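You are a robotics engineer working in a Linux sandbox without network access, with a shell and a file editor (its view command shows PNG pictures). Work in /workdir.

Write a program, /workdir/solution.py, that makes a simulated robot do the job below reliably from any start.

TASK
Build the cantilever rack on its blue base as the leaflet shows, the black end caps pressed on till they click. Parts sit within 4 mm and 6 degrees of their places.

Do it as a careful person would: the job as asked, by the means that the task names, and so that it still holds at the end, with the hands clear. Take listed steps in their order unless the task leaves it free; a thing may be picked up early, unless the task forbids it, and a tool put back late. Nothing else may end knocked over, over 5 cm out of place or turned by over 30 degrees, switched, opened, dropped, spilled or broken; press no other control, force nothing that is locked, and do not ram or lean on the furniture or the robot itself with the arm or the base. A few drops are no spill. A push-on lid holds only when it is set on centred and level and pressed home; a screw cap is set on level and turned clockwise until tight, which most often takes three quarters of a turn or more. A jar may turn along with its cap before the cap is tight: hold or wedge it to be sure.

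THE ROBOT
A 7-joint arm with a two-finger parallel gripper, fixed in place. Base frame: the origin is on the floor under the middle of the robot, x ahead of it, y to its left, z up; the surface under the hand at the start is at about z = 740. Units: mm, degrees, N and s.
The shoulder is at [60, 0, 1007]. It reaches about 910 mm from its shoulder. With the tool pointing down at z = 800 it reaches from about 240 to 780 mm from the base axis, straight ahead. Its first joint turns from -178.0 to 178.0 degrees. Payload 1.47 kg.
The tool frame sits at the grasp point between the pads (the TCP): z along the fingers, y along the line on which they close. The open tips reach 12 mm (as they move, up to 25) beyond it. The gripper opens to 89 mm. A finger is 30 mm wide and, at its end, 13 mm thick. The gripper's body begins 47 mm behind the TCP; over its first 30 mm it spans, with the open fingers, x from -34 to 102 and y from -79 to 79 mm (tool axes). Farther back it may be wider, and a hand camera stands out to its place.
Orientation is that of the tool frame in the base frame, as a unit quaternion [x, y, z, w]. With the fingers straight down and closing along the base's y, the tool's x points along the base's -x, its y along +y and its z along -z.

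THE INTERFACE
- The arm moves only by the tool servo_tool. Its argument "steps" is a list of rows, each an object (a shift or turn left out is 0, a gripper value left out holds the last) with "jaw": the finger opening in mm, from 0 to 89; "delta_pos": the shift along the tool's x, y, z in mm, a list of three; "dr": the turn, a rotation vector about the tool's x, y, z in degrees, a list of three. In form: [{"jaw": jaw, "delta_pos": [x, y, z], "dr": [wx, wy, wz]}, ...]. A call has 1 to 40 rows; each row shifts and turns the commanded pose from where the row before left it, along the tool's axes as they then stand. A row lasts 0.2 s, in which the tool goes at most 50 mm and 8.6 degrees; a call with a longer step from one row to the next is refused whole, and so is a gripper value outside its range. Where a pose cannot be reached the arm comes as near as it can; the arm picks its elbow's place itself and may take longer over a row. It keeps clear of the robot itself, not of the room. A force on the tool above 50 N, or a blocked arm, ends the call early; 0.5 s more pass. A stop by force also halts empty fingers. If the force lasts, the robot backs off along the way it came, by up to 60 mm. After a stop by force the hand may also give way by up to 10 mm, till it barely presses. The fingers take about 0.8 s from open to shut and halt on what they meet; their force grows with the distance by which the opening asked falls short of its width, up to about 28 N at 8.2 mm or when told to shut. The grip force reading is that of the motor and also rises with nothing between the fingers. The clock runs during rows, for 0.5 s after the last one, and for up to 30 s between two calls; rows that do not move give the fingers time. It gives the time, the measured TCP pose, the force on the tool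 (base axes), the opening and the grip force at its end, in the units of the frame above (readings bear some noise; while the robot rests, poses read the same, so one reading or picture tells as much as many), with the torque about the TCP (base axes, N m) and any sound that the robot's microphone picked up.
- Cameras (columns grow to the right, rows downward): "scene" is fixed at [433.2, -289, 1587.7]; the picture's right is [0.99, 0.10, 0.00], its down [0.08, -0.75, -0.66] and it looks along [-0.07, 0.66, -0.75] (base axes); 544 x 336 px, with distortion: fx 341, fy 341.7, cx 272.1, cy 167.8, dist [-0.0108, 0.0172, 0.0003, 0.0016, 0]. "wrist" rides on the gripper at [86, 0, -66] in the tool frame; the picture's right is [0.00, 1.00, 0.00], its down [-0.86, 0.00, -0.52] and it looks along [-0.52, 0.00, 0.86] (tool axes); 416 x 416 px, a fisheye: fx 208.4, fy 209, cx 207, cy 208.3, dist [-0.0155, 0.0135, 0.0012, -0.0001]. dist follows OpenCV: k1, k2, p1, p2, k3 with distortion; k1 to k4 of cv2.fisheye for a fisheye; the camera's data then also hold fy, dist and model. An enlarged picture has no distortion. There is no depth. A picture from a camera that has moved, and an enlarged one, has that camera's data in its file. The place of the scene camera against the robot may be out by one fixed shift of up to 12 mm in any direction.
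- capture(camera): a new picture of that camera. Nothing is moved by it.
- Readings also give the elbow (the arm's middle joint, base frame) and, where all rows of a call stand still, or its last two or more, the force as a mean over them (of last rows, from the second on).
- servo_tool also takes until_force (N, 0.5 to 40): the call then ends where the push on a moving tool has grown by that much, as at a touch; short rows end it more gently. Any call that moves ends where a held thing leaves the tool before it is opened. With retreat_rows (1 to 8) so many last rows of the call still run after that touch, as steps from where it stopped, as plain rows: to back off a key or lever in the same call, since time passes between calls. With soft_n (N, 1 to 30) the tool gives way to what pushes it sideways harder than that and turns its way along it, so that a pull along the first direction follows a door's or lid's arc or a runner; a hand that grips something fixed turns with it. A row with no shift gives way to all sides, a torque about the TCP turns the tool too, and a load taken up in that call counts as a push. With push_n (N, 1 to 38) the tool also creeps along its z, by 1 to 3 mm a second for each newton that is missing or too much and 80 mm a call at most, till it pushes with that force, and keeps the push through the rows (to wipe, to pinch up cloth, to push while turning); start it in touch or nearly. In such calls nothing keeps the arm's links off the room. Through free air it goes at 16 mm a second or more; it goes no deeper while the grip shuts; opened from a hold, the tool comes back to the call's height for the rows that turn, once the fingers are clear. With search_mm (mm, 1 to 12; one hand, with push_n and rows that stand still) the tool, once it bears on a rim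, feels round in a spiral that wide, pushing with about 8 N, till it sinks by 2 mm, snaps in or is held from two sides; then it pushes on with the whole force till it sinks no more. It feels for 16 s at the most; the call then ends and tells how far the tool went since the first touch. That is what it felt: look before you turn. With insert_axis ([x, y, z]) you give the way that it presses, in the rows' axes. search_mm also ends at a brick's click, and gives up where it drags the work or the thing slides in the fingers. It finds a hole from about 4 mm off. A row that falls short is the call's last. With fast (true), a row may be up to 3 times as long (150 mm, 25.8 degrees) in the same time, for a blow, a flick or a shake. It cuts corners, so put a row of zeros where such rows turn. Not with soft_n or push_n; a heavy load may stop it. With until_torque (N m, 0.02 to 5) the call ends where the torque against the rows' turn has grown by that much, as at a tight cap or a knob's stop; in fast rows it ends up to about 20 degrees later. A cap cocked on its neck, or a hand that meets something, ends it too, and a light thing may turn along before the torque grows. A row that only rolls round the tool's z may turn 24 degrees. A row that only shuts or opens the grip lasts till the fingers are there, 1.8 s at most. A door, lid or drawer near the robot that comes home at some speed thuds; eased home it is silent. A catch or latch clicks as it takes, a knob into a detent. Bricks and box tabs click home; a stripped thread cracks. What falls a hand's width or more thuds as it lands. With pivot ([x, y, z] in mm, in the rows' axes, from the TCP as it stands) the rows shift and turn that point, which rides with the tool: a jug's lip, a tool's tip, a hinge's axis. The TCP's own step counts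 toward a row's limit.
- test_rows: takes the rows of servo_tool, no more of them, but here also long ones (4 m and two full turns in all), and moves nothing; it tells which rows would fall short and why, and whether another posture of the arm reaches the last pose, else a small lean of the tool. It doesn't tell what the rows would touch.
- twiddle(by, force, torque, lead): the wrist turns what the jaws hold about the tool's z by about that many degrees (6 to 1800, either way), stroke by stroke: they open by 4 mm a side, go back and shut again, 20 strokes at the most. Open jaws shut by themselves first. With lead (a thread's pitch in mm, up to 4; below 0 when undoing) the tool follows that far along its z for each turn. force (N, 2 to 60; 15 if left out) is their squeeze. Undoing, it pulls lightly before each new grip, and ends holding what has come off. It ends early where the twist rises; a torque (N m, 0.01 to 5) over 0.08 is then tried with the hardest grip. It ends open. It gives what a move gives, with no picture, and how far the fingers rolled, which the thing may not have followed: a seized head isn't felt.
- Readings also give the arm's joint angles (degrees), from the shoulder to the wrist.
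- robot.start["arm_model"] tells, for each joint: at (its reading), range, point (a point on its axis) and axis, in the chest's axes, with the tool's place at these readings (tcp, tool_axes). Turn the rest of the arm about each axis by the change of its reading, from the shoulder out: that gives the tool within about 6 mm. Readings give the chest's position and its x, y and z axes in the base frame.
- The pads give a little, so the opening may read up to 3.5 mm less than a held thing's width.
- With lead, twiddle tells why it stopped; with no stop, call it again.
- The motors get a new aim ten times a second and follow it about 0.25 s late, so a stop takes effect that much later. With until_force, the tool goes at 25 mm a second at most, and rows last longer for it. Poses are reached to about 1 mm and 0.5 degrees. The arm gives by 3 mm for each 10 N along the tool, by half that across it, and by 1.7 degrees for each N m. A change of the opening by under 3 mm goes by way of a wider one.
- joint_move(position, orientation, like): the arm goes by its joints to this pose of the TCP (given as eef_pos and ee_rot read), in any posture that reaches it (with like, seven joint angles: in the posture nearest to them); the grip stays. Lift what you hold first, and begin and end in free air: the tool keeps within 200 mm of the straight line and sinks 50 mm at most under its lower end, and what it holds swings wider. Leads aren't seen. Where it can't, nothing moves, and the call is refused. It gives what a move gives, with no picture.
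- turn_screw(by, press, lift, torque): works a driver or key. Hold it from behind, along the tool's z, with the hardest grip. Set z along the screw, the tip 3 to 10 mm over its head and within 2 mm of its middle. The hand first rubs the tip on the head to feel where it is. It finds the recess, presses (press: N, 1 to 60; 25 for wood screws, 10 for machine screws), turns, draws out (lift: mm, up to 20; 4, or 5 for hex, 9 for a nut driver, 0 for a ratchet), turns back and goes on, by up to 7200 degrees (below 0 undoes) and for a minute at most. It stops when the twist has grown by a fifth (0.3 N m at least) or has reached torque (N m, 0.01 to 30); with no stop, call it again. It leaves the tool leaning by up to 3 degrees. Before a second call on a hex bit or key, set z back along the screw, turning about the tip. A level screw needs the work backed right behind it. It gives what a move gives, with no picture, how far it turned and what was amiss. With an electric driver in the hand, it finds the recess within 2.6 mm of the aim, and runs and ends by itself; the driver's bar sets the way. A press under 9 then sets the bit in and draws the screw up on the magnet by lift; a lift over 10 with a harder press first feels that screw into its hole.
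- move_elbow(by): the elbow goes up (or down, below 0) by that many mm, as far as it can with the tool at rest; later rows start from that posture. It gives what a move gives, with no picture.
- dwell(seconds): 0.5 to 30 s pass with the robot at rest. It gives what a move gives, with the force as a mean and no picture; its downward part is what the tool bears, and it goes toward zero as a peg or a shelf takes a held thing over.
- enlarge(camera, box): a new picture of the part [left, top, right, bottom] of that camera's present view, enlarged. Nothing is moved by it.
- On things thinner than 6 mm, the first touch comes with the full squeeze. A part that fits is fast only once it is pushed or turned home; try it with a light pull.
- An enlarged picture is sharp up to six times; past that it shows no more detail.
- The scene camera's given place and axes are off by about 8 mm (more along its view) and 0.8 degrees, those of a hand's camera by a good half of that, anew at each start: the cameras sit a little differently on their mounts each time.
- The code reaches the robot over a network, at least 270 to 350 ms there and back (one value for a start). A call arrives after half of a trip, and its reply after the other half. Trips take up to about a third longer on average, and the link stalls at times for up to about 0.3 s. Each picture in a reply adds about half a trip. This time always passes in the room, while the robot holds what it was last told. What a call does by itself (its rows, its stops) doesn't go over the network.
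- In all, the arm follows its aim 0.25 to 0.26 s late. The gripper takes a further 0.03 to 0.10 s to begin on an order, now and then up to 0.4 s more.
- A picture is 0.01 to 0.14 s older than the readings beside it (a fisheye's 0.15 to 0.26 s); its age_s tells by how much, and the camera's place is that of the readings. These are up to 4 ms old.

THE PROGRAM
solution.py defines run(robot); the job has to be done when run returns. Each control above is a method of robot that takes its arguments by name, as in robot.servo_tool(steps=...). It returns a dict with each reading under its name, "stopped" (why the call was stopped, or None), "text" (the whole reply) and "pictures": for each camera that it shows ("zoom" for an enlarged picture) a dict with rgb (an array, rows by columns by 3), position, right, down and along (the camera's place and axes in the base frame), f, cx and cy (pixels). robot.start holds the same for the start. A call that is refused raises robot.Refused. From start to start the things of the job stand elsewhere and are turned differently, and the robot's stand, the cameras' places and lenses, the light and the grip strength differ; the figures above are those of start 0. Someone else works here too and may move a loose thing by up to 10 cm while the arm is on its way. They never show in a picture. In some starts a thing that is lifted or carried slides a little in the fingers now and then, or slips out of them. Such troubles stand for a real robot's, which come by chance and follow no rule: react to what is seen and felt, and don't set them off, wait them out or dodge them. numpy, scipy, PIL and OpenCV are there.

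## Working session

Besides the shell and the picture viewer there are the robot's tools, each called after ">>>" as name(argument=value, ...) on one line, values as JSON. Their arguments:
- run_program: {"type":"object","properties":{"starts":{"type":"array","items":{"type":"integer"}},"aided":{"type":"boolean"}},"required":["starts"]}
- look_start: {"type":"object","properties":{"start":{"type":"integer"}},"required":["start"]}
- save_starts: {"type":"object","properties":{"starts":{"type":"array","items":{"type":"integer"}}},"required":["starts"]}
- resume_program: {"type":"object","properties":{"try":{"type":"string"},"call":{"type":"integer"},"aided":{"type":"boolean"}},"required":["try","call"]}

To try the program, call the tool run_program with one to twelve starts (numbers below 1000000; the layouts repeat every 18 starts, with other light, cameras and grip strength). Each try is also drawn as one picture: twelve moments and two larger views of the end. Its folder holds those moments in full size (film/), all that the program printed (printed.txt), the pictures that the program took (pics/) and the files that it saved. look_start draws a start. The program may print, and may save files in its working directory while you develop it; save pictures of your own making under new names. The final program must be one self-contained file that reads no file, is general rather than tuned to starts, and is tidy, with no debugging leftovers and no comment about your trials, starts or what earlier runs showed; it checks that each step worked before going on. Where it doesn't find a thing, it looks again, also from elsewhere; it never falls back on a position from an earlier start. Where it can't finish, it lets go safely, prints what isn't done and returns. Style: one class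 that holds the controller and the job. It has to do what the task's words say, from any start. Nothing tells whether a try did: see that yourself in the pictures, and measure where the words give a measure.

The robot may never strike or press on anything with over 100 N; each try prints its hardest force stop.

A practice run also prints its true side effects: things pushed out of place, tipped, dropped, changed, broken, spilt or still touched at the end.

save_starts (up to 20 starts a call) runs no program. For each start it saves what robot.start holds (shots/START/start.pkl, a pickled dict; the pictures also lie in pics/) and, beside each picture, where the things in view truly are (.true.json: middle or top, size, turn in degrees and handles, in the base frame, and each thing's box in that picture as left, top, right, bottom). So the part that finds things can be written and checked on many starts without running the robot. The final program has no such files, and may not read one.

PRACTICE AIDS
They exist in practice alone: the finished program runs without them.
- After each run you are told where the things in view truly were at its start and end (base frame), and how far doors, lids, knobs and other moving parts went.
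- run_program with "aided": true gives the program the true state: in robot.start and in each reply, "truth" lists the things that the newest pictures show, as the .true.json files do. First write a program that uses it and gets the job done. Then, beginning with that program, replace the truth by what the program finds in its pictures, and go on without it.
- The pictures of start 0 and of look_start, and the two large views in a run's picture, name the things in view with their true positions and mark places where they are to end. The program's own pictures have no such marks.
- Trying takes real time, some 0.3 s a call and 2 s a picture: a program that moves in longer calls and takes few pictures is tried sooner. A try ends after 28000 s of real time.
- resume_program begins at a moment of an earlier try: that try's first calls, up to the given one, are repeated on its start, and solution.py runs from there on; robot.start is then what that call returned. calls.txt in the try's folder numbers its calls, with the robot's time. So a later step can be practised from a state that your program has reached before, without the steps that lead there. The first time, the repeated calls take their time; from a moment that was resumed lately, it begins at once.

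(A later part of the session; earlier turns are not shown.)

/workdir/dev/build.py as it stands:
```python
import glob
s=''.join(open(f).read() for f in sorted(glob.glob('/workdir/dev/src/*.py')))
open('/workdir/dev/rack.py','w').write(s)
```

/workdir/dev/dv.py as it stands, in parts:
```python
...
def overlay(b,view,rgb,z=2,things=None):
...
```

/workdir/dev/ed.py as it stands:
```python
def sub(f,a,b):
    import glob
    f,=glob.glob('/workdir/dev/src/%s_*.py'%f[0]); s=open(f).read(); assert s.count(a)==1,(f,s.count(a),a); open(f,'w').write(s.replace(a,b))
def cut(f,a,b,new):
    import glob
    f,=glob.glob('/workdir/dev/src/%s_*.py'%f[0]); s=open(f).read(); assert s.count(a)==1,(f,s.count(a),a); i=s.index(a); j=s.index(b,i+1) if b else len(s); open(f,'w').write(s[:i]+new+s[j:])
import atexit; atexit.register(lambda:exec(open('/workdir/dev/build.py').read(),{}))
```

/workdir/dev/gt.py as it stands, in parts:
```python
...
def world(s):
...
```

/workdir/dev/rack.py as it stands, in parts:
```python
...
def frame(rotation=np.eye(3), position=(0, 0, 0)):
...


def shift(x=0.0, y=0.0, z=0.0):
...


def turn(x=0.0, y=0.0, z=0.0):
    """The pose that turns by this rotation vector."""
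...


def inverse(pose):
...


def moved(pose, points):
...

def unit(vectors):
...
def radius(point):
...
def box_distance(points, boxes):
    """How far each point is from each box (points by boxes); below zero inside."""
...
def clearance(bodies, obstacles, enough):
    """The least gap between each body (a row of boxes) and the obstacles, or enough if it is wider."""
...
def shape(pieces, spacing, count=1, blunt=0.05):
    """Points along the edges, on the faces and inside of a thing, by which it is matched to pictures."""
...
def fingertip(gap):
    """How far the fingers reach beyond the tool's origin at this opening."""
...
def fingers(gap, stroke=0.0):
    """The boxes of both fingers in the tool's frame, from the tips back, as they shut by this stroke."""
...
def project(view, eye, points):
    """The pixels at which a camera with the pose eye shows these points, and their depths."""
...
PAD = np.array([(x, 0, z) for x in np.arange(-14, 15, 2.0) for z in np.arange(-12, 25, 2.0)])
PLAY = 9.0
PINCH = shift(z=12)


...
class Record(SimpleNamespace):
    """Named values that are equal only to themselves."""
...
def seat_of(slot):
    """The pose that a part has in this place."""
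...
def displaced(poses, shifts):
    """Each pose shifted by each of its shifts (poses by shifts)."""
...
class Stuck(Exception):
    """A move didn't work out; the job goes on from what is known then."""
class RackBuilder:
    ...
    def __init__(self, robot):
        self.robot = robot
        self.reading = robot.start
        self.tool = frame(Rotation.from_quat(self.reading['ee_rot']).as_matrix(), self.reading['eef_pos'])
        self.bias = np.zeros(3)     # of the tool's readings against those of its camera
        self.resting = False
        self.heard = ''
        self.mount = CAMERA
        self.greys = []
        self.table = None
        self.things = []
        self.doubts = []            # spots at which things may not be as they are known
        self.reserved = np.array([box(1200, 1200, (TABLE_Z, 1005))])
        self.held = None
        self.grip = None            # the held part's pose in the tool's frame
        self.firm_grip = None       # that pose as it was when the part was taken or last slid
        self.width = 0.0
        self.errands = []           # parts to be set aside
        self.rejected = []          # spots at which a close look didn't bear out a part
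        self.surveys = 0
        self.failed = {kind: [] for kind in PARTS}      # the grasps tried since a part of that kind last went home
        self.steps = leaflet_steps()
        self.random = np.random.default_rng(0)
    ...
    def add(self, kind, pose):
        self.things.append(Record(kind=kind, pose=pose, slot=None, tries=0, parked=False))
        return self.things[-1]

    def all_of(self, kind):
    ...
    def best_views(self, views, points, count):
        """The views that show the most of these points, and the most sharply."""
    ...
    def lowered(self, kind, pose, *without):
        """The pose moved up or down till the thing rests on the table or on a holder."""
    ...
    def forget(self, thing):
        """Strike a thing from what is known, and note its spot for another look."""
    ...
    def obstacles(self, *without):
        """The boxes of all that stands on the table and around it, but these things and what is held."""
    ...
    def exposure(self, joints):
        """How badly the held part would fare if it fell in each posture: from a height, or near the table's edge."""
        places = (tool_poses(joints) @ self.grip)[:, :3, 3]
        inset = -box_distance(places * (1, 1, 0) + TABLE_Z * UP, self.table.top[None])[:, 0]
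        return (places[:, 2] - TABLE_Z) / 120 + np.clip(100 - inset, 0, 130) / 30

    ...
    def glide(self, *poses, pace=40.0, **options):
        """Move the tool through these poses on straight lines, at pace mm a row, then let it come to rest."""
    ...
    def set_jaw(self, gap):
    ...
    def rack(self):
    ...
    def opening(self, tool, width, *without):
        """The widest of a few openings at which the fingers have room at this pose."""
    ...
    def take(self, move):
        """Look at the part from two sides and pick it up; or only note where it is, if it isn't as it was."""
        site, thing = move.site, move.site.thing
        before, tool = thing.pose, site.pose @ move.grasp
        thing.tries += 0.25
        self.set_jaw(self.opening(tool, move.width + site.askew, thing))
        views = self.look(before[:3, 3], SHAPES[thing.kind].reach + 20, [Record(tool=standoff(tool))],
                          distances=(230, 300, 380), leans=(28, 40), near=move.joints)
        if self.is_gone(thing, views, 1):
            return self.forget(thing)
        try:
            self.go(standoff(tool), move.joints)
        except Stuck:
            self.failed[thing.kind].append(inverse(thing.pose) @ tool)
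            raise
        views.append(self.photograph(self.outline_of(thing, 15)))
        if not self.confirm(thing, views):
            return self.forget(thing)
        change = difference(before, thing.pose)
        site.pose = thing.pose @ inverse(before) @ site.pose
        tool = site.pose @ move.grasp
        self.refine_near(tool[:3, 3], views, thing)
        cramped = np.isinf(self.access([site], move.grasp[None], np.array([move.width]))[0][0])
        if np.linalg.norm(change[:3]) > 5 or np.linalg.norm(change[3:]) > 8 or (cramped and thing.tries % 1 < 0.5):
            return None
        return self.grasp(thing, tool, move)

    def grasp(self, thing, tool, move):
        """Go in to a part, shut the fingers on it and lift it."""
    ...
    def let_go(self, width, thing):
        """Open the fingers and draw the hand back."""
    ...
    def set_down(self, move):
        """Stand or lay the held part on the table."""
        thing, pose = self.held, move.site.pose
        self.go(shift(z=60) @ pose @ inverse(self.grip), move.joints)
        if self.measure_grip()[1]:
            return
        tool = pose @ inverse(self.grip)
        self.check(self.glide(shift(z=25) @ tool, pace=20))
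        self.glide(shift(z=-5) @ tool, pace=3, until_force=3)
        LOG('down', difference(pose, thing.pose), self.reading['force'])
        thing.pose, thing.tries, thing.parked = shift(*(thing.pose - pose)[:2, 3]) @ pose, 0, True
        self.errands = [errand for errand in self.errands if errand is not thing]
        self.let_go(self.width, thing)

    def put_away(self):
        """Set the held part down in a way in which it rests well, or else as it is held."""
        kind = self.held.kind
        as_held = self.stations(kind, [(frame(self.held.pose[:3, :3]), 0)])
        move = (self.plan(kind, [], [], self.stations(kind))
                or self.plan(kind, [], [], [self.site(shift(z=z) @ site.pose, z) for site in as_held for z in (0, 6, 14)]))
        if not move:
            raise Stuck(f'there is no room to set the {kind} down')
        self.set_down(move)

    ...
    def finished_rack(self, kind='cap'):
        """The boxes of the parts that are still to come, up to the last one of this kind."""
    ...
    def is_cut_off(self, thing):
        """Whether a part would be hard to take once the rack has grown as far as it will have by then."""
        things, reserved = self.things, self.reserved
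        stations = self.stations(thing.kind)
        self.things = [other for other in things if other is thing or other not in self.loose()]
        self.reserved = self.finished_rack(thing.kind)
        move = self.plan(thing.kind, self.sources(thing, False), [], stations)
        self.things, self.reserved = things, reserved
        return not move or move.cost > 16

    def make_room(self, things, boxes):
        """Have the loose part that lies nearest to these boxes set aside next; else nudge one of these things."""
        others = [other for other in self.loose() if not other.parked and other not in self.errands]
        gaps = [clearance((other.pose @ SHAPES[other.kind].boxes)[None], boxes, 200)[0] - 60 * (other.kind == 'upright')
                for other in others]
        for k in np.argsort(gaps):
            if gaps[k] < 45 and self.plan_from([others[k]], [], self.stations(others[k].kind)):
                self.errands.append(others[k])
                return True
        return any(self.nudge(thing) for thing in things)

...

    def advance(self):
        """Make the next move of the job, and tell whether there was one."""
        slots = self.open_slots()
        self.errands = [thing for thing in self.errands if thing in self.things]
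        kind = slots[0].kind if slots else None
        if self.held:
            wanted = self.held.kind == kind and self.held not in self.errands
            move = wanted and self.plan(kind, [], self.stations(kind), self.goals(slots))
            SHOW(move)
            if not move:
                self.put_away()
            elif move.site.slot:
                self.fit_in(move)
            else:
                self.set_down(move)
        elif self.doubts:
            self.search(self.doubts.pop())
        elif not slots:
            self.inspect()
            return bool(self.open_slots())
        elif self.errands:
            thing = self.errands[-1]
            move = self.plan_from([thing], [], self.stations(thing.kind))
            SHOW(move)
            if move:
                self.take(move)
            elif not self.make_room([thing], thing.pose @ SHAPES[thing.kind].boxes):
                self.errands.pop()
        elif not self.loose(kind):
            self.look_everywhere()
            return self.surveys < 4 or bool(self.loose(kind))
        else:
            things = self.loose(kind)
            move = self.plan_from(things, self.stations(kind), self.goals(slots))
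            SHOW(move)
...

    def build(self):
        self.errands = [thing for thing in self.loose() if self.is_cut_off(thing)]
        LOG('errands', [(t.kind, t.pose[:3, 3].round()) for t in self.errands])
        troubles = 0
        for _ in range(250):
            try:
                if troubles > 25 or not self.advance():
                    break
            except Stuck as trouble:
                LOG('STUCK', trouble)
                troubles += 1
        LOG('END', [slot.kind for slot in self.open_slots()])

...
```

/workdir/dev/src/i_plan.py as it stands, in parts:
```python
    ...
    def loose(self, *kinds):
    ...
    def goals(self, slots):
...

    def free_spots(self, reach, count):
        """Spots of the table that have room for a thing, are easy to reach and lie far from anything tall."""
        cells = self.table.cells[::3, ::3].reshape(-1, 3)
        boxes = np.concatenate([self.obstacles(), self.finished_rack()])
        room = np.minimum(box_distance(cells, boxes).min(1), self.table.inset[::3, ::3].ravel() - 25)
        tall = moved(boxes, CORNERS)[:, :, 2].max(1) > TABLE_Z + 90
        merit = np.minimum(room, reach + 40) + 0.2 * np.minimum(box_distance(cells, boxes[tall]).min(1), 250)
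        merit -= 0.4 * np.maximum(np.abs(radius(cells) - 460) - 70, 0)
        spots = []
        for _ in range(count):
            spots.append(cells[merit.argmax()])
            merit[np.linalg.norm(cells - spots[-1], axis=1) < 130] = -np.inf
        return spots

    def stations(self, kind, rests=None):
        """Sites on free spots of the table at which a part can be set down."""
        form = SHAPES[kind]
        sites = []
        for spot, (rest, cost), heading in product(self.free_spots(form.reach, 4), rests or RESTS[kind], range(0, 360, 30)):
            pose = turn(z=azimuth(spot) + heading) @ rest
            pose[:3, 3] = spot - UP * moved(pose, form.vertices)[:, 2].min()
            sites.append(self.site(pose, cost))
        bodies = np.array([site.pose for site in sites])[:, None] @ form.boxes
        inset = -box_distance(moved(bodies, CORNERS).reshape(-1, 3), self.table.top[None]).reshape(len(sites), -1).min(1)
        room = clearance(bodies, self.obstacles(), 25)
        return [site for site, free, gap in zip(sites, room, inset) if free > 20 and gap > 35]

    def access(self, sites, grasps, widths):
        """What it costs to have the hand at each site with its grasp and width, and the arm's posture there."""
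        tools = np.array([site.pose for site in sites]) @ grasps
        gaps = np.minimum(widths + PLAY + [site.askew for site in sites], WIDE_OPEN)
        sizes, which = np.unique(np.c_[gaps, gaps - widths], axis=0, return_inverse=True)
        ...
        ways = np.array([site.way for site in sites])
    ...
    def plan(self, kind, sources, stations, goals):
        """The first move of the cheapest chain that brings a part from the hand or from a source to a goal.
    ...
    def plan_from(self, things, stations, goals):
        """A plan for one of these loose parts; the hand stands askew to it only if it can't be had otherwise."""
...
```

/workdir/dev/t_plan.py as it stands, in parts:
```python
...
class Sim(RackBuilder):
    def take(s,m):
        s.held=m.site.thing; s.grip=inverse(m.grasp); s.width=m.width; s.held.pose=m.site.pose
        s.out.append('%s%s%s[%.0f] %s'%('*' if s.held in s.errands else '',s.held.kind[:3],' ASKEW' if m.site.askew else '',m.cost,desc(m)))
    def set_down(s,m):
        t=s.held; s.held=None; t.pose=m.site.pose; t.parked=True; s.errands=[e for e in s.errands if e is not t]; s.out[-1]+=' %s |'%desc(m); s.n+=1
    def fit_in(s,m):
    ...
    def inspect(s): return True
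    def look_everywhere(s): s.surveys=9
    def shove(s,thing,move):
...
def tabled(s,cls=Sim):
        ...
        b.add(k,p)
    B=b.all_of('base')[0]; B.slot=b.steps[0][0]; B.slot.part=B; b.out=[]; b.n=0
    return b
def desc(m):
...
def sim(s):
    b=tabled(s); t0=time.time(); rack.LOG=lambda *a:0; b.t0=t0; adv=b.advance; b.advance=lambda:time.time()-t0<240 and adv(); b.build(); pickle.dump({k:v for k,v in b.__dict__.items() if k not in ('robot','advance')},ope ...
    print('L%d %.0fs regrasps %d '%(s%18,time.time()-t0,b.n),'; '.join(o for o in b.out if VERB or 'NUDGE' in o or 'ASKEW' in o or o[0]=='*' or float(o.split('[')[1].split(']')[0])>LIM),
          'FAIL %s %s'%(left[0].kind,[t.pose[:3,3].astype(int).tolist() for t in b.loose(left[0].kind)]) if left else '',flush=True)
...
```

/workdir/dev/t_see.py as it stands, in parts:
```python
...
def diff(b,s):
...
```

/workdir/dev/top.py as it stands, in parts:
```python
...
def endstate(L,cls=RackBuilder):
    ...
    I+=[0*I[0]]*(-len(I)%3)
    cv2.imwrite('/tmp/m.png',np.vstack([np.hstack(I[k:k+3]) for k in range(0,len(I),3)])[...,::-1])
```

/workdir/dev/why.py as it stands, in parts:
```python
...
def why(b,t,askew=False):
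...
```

```bash
cd /workdir/dev; export OMP_NUM_THREADS=1 OPENBLAS_NUM_THREADS=1; python3 - <<'E'
from ed import *
cut('i',"    def free_spots(self","    def stations",'''    def inset(self, points):
        """How far these points lie within the table's edge."""
        return -box_distance(points.reshape(-1, 3) * (1, 1, 0) + TABLE_Z * UP, self.table.top[None]).reshape(points.shape[:-1])

    def roominess(self, points, reach, *without):
        """More for spots that have room for a thing, are easy to reach and lie far from anything tall."""
        boxes = np.concatenate([self.obstacles(*without), self.finished_rack()])
        distance = box_distance(points, boxes)
        tall = moved(boxes, CORNERS)[:, :, 2].max(1) > TABLE_Z + 90
        return (np.minimum(np.minimum(distance.min(1), self.inset(points) - 25), reach + 40)
                + 0.2 * np.minimum(distance[:, tall].min(1), 250) - 0.4 * np.maximum(np.abs(radius(points) - 460) - 70, 0))

    def free_spots(self, reach, count):
        cells = self.table.cells[::3, ::3].reshape(-1, 3)
        merit, spots = self.roominess(cells, reach), []
        for _ in range(count):
            spots.append(cells[merit.argmax()])
            merit[np.linalg.norm(cells - spots[-1], axis=1) < 130] = -np.inf
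        return spots

''')
sub('i',"""        inset = -box_distance(moved(bodies, CORNERS).reshape(-1, 3), self.table.top[None]).reshape(len(sites), -1).min(1)
""","""        inset = self.inset(moved(bodies, CORNERS)).min((1, 2))
""")
sub('h',"""        inset = -box_distance(places * (1, 1, 0) + TABLE_Z * UP, self.table.top[None])[:, 0]
        return (places[:, 2] - TABLE_Z) / 120 + np.clip(100 - inset, 0, 130) / 30""","""        return (places[:, 2] - TABLE_Z) / 120 + np.clip(100 - self.inset(places), 0, 130) / 30""")
sub('i',"""    def access(self, sites""",'''    def drops(self, thing):
        """Sites at which a part can be let go just as it is turned now, on the table or a little above it."""
        return [self.site(shift(z=z) @ site.pose, DROP + z / 2)
                for site in self.stations(thing.kind, [(frame(thing.pose[:3, :3]), 0)]) for z in (0, 6, 14)]

    def access(self, sites''')
sub('e',"PLAY = 9.0\n","PLAY = 9.0\nDROP = 8.0\n")
s=open('src/i_plan.py').read()+'''
    def plan_aside(self, thing):
        """A plan for taking a part to a free spot."""
        return self.plan_from([thing], [], self.stations(thing.kind) + self.drops(thing))

    def plan_push(self, thing):
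        """A plan for pushing a part towards the open with the shut fingertips."""
        form, pose = SHAPES[thing.kind], thing.pose
        points, middle = moved(pose, form.vertices), moved(pose, form.centre[None])[0]
        solid = self.obstacles(thing)
        least = min(clearance((shift(z=3) @ pose @ form.boxes)[None], solid, 0)[0], 0) - 1
        sites, tools = [], []
        for heading in range(0, 360, 15):
            ahead = turn(z=heading)[:3, 0]
            steps = np.arange(10, 91, 10)[:, None] * ahead
            free = clearance(displaced(pose[None], steps[None] + 3 * UP)[0][:, None] @ form.boxes, solid, 0) > least
            free &= self.inset(middle + steps) > min(self.inset(middle) - 2, 45)
            steps = steps[:free.cumprod().sum()][2::3]
            gains = np.diff(self.roominess(np.vstack([middle, middle + steps]), form.reach, thing)).cumsum()
            for (step, gain), lean, side, roll, depth in product(zip(steps, gains), (0, 20, 40), range(0, 360, 45),
                                                                 range(0, 360, 90), (9, 3)):
                if gain > 5 and (lean or not side):
                    tool = turn(z=heading + side) @ turn(y=lean) @ turn(z=roll - side) @ turn(x=180)
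                    tips = moved(tool @ fingers(0)[:4], CORNERS).reshape(-1, 3)
                    back = (tips @ ahead).max() + ((middle - points) @ ahead).max() + 4
                    tool[:3, 3] = middle - back * ahead - tool[:3, 2] * fingertip(0) * (1, 1, 0)
                    tool[:3, 3] += ahead * (tool[:3, 2] @ ahead) * fingertip(0)
                    tool[2, 3] = max(middle[2] - depth, points[:, 2].min() + 2.5) - tips[:, 2].min()
                    way = np.outer((1, 1, 0), step + 4 * ahead) + np.outer((40, 0, 0), UP)
                    sites.append(self.site(pose, (lean / 30) ** 2 + (roll % 180 == 0) + 3 / depth - gain / 8, way, thing))
                    tools.append(tool)
        if not sites or self.pushes > 12:
            return None
        tools = np.array(tools)
        cost, joints = self.access(sites, inverse(pose) @ tools, np.full(len(sites), -PLAY))
        for back in (0, 20, 40):
            bodies = tools[:, None] @ shift(z=-back) @ np.r_[fingers(0), HAND]
            cost[clearance(bodies, pose @ form.boxes, 2) < 1.5] = np.inf
        k = np.argmin(cost + [site.cost for site in sites])
        if np.isfinite(cost[k]):
            return Record(site=sites[k], grasp=inverse(pose) @ tools[k], width=-PLAY, joints=joints[k], cost=cost[k])
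        return None
'''
open('src/i_plan.py','w').write(s)
sub('f',"        self.surveys = 0\n","        self.surveys = self.pushes = 0\n")
sub('j',"""        self.set_jaw(self.opening(tool, move.width + site.askew, thing))
        views""","""        self.set_jaw(self.opening(tool, move.width + site.askew, thing) if move.width > 0 else 0)
        views""")
sub('j',"""        return self.grasp(thing, tool, move)
""",'''        return self.grasp(thing, tool, move) if move.width > 0 else self.push(thing, tool, site.way[1])

    def push(self, thing, tool, stroke):
        """Set the shut fingertips behind a part and push it along the table."""
        self.pushes += 1
        if not self.glide(tool @ shift(z=-40), tool, until_force=6)['stopped']:
            self.glide(shift(*stroke) @ tool, pace=5, until_force=8)
        thing.pose = shift(*(self.tool - tool)[:2, 3]) @ thing.pose
        self.glide(shift(*-3 * unit(stroke)) @ self.tool, shift(*-3 * unit(stroke) + 60 * UP) @ self.tool, pace=15)
        self.forget(thing)
''')
sub('j',"""        self.let_go(self.width, thing)

    def put_away""","""        self.let_go(self.width, thing)
        if move.site.cost >= DROP:
            self.forget(thing)

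    def put_away""")
cut('j',"        as_held = self.stations","        if not move:\n            raise Stuck(f'there is no room","""        move = self.plan(kind, [], [], self.stations(kind) + self.drops(self.held))
""")
cut('k',"    def make_room(self","    def advance",'''    def blocker(self, boxes, planner):
        """The loose part near these boxes that has to go, along with any nearer ones, before there is a plan."""
        things = self.things
        gaps = {other: clearance((other.pose @ SHAPES[other.kind].boxes)[None], boxes, 300)[0] - 100 * (other.kind == 'upright')
                for other in self.loose() if not other.stays and other not in self.errands}
        try:
            for other in sorted(gaps, key=gaps.get)[:5]:
                self.things = [thing for thing in self.things if thing is not other]
                if gaps[other] < 80 and planner():
                    return other
            return None
        finally:
            self.things = things

    def run_errand(self, thing):
        """Make a move towards having this part lie in the open: take it, or push it, or see to what blocks it."""
        for planner in (lambda: self.plan_aside(thing), lambda: self.plan_push(thing)):
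            move = planner()
            SHOW(move)
            if move:
                return self.take(move)
            other = self.blocker(thing.pose @ SHAPES[thing.kind].boxes, planner)
            if other:
                return self.errands.append(other)
        thing.stays = True
        return self.errands.pop()

    def fetch(self, slots):
        """Make a move towards having a part for one of these places in the hand, and tell whether there was one."""
        kind = slots[0].kind
        things = self.loose(kind)

        def planner():
            return self.plan_from(self.loose(kind), self.stations(kind), self.goals(slots))

        move = planner()
        SHOW(move)
        if move:
            self.take(move)
            return True
        errand = next((thing for thing in things if not thing.stays), None)
        if things and not errand:
            errand = self.blocker(np.concatenate([seat_of(slot) @ SHAPES[kind].boxes for slot in slots]), planner)
        if errand:
            self.errands.append(errand)
        elif self.surveys < 3:
            self.things = [thing for thing in self.things if thing not in self.loose()]
            self.look_everywhere()
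        else:
            return False
        return True

''')
cut('k',"        elif self.errands:\n","    def build",'''        elif self.errands:
            self.run_errand(self.errands[-1])
        else:
            return self.fetch(slots)
        return True

''')
sub('g',"tries=0, parked=False","tries=0, stays=False")
sub('j',"thing.pose, thing.tries, thing.parked =","thing.pose, thing.tries, thing.stays =")
sub('k',"return not move or move.cost > 16","return not move or move.cost > 20")
s=open('/workdir/dev/t_plan.py').read()
s=s.replace("t.parked=True","t.stays=True")
s=s.replace("    def take(s,m):\n","""    def take(s,m):
        if m.width<0:
            t=m.site.thing; s.out.append('PUSH %s %s by %s [%.0f] %s'%(t.kind,t.pose[:2,3].round(),m.site.way[1][:2].round(),m.cost,desc(m))); t.pose=s.lowered(t.kind,shift(*m.site.way[1])@t.pose,t); s.pushes+=1; s.errands=[e for e in s.errands if e is not t]; return
""").replace("'NUDGE' in o","'PUSH' in o").replace("def look_everywhere(s): s.surveys=9","def look_everywhere(s): 1/0").replace("b.out=[]; b.n=0","b.out=[]; b.n=0; b.surveys=9")
s=s.replace("s.out[-1]+=' %s |'%desc(m)","s.out[-1]+=' %s%s |'%(desc(m),' DROP'*(m.site.cost>=DROP))").replace("<240","<400")
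open('/workdir/dev/t_plan.py','w').write(s)
E
(timeout 570 python3 t_plan.py 52 56 59 60 62 47 > /tmp/plan.txt 2>&1); cut -c1-430 /tmp/plan.txt
```

```text
L2 60s regrasps 5  *upr[4] 14° 75° |; PUSH pin [491. 114.] by [-81.  47.] [0] 19°; *arm[15] 0° 0° | FAIL arm [[192, 577, 759]]
L16 69s regrasps 10  *upr[3] 45° 44° |; *cap[3] 30° 29° |; *tie ASKEW[17] 29° 30° |; *arm[23] 7° 7° DROP |; *arm[4] 15° 15° |; arm[26] 0° 0° | 
L6 45s regrasps 3  *pin[28] 0° 0° | FAIL pin [[626, 612, 747]]
L5 122s regrasps 6  *tie[4] 29° 60° |; *cap[3] 15° 15° |; *upr[4] 59° 60° |; *pin[3] 30° 29° | FAIL arm [[-54, 490, 757]]
L11 40s regrasps 5   
L8 130s regrasps 3  PUSH arm [555. 379.] by [34.  0.] [0] 19°; *arm ASKEW[15] 45° 45° |; *upr[8] 10° 74° |; PUSH arm [589. 379.] by [ 62. -17.] [3] 40° FAIL arm [[650, 362, 754]]
```

```bash
cd /workdir/dev; export OMP_NUM_THREADS=1 OPENBLAS_NUM_THREADS=1; python3 - <<'E'
from ed import *
sub('k',"""        self.errands = [thing for thing in self.errands if thing in self.things]
""","""        self.errands = [thing for thing in self.errands if thing in self.things]
        for thing in self.loose():
            if not thing.judged and not self.held and not self.doubts and self.is_cut_off(thing):
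                LOG('errand', thing.kind, thing.pose[:3, 3])
                self.errands.insert(0, thing)
""")
sub('k',"""        things, reserved = self.things, self.reserved
""","""        thing.judged = True
        things, reserved = self.things, self.reserved
""")
sub('g',"tries=0, stays=False","tries=0, judged=False, stays=False")
cut('k',"        self.errands = [thing for thing in self.loose() if self.is_cut_off","        troubles = 0","")
s=open('/workdir/dev/t_plan.py').read()
s=s.replace("s.pushes+=1;","s.pushes+=1; t.judged=t.stays=False;")
open('/workdir/dev/t_plan.py','w').write(s)
E
cat > t12.py <<'E'
from why import *
import t_plan
for s,kind,xy in ((56,'arm',(192,577)),(59,'arm',(-54,490)),(60,'pin',(626,612))):
    b=t_plan.tabled(s); t=min(b.all_of(kind),key=lambda t:np.linalg.norm(t.pose[:2,3]-xy)); print('L',s%18,'cut',b.is_cut_off(t)); why(b,t)
    t0=time.time(); m=b.plan_push(t); print('push',m and (m.site.way[1],m.cost),time.time()-t0)
    near=[(o.kind,o.pose[:3,3].round(),clearance((o.pose@SHAPES[o.kind].boxes)[None],t.pose@SHAPES[kind].boxes,99)[0].round(1)) for o in b.things if o is not t]; print([n for n in near if n[2]<50], clearance((t.pose@SHAPES[kind].boxes)[None],b.all_of('leaflet')[0].pose@LEAFLET_BACK,99))
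b=endstate(8); why(b,b.loose('arm')[0]); print([ (t.kind,t.pose[:3,3].round()) for t in b.loose()])
E
python3 t12.py; python3 - <<'E'
import sys; sys.path.insert(0,'/workdir/dev')
from gt import *
ims=[]
for s,c in ((60,(626,612,747)),(59,(-54,490,757))):
    b,P,V=world(s); c=np.array(c,float); rack.DEBUG=lambda *a:0
    for v in b.best_views(V,c+10*CORNERS,4):
        im=overlay(b,v,P[V.index(v)]['rgb'],2); px,d=project(v,v.tool@b.mount,c); px=px*2; h=2*100*v.f/d; M=np.array([[160/h,0,160-px[0]*160/h],[0,160/h,160-px[1]*160/h]])
        ims.append(cv2.warpAffine(im,M,(320,320)))
    ims+=[0*ims[0]]*(-len(ims)%4)
cv2.imwrite('/tmp/m.png',np.vstack([np.hstack(ims[k:k+4]) for k in range(0,len(ims),4)])[...,::-1])
E
```

```text
L 2 cut True
arm src cost 0 basic 182 fingers 12 hand 149 both 12 +ik 12 +arm 12 access 12 best finger gap [6. 6. 6.]
   to a station: 9.3
push None 0.03259396553039551
[('arm', array([197., 504., 759.]), np.float64(27.9)), ('arm holder', array([191., 580., 740.]), np.float64(0.5))] [99.]
L 5 cut True
arm src cost 0 basic 240 fingers 32 hand 79 both 18 +ik 0 +arm 0 access 0 best finger gap [ 1.04  1.04 -7.86]
   to a station: None
push None 0.20037579536437988
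[('arm', array([-139.,  383.,  750.]), np.float64(47.4)), ('arm', array([ 40., 498., 774.]), np.float64(32.2)), ('arm holder', array([ 30., 415., 740.]), np.float64(-1.8))] [99.]
L 6 cut True
pin src cost 25 basic 34 fingers 0 hand 0 both 0 +ik 0 +arm 0 access 0 best finger gap []
   to a station: None
push None 1.8106935024261475
[] [-7.93]
arm src cost 0 basic 152 fingers 116 hand 59 both 48 +ik 20 +arm 0 access 0 best finger gap []
   to a station: None
[('pin', array([406.,  91., 759.])), ('pin', array([537., 344., 747.])), ('arm', array([651., 362., 754.])), ('cap', array([368., -35., 750.])), ('cap', array([714.,  99., 750.]))]
```

View /tmp/m.png

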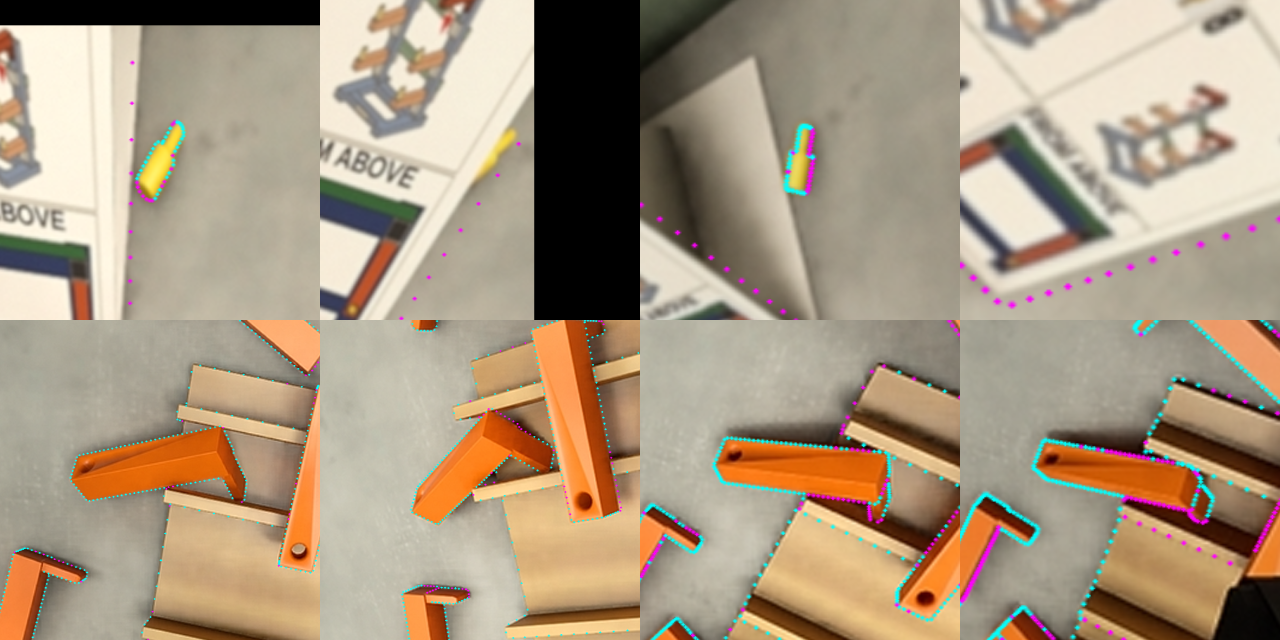

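```bash
cd /workdir; ls; ls dev dev/src; wc -l dev/src/*.py; cat dev/sol_full.py; cat dev/build.py; cat dev/ed.py; cat dev/lg.sh
```

```text
dev
pics
runs
shots
solution.py
start0
dev:
__pycache__
base.py
build.py
dbg.py
devrun.py
dv.py
ed.py
gt
gt.py
gt_old
hand_data.py
hcases.py
hmatch.py
hshow.py
lay.py
lg.sh
meas.py
mont.py
moves.py
ortho.py
plot.py
rack.py
samp.py
show.py
slips.py
sol_build.py
sol_full.py
spy.py
src
src_ctx4
src_ctx6
t1.py
t10.py
t11.py
t12.py
t2.py
t3.py
t4.py
t5.py
t6.py
t7.py
t8.py
t9.py
t_arm.py
t_cap.py
t_flat.py
t_ik.py
t_plan.py
t_see.py
t_view.py
top.py
why.py

dev/src:
a_geometry.py
b_shapes.py
c_robot.py
d_vision.py
e_grasps.py
f_class.py
g_see.py
h_move.py
i_plan.py
j_act.py
k_job.py
   140 dev/src/a_geometry.py
    82 dev/src/b_shapes.py
   125 dev/src/c_robot.py
   271 dev/src/d_vision.py
   137 dev/src/e_grasps.py
    32 dev/src/f_class.py
   337 dev/src/g_see.py
   230 dev/src/h_move.py
   232 dev/src/i_plan.py
   268 dev/src/j_act.py
   302 dev/src/k_job.py
  2156 total
import sys; sys.path.insert(0,'/workdir/dev')
from devrun import *
def run(robot):
    s,b=setup(robot,2700)
    try: b.run()
    except Exception: traceback.print_exc(file=sys.stdout)
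    s.save(); print(len(s.pics),'real %d cpu %d'%(time.time()-s.t0,time.process_time()-s.c0))
import glob
s=''.join(open(f).read() for f in sorted(glob.glob('/workdir/dev/src/*.py')))
open('/workdir/dev/rack.py','w').write(s)
def sub(f,a,b):
    import glob
    f,=glob.glob('/workdir/dev/src/%s_*.py'%f[0]); s=open(f).read(); assert s.count(a)==1,(f,s.count(a),a); open(f,'w').write(s.replace(a,b))
def cut(f,a,b,new):
    import glob
    f,=glob.glob('/workdir/dev/src/%s_*.py'%f[0]); s=open(f).read(); assert s.count(a)==1,(f,s.count(a),a); i=s.index(a); j=s.index(b,i+1) if b else len(s); open(f,'w').write(s[:i]+new+s[j:])
import atexit; atexit.register(lambda:exec(open('/workdir/dev/build.py').read(),{}))
#!/bin/bash
# lg.sh run pattern [width]
for d in /workdir/runs/$1*; do echo "== ${d##*/}"; grep -hE "$2" $d/log.txt | sed 's/  */ /g; s/\[ /[/g; s/ \]/]/g; s/\. / /g; s/\.\]/]/g' | cut -c1-${3:-150}; done
```

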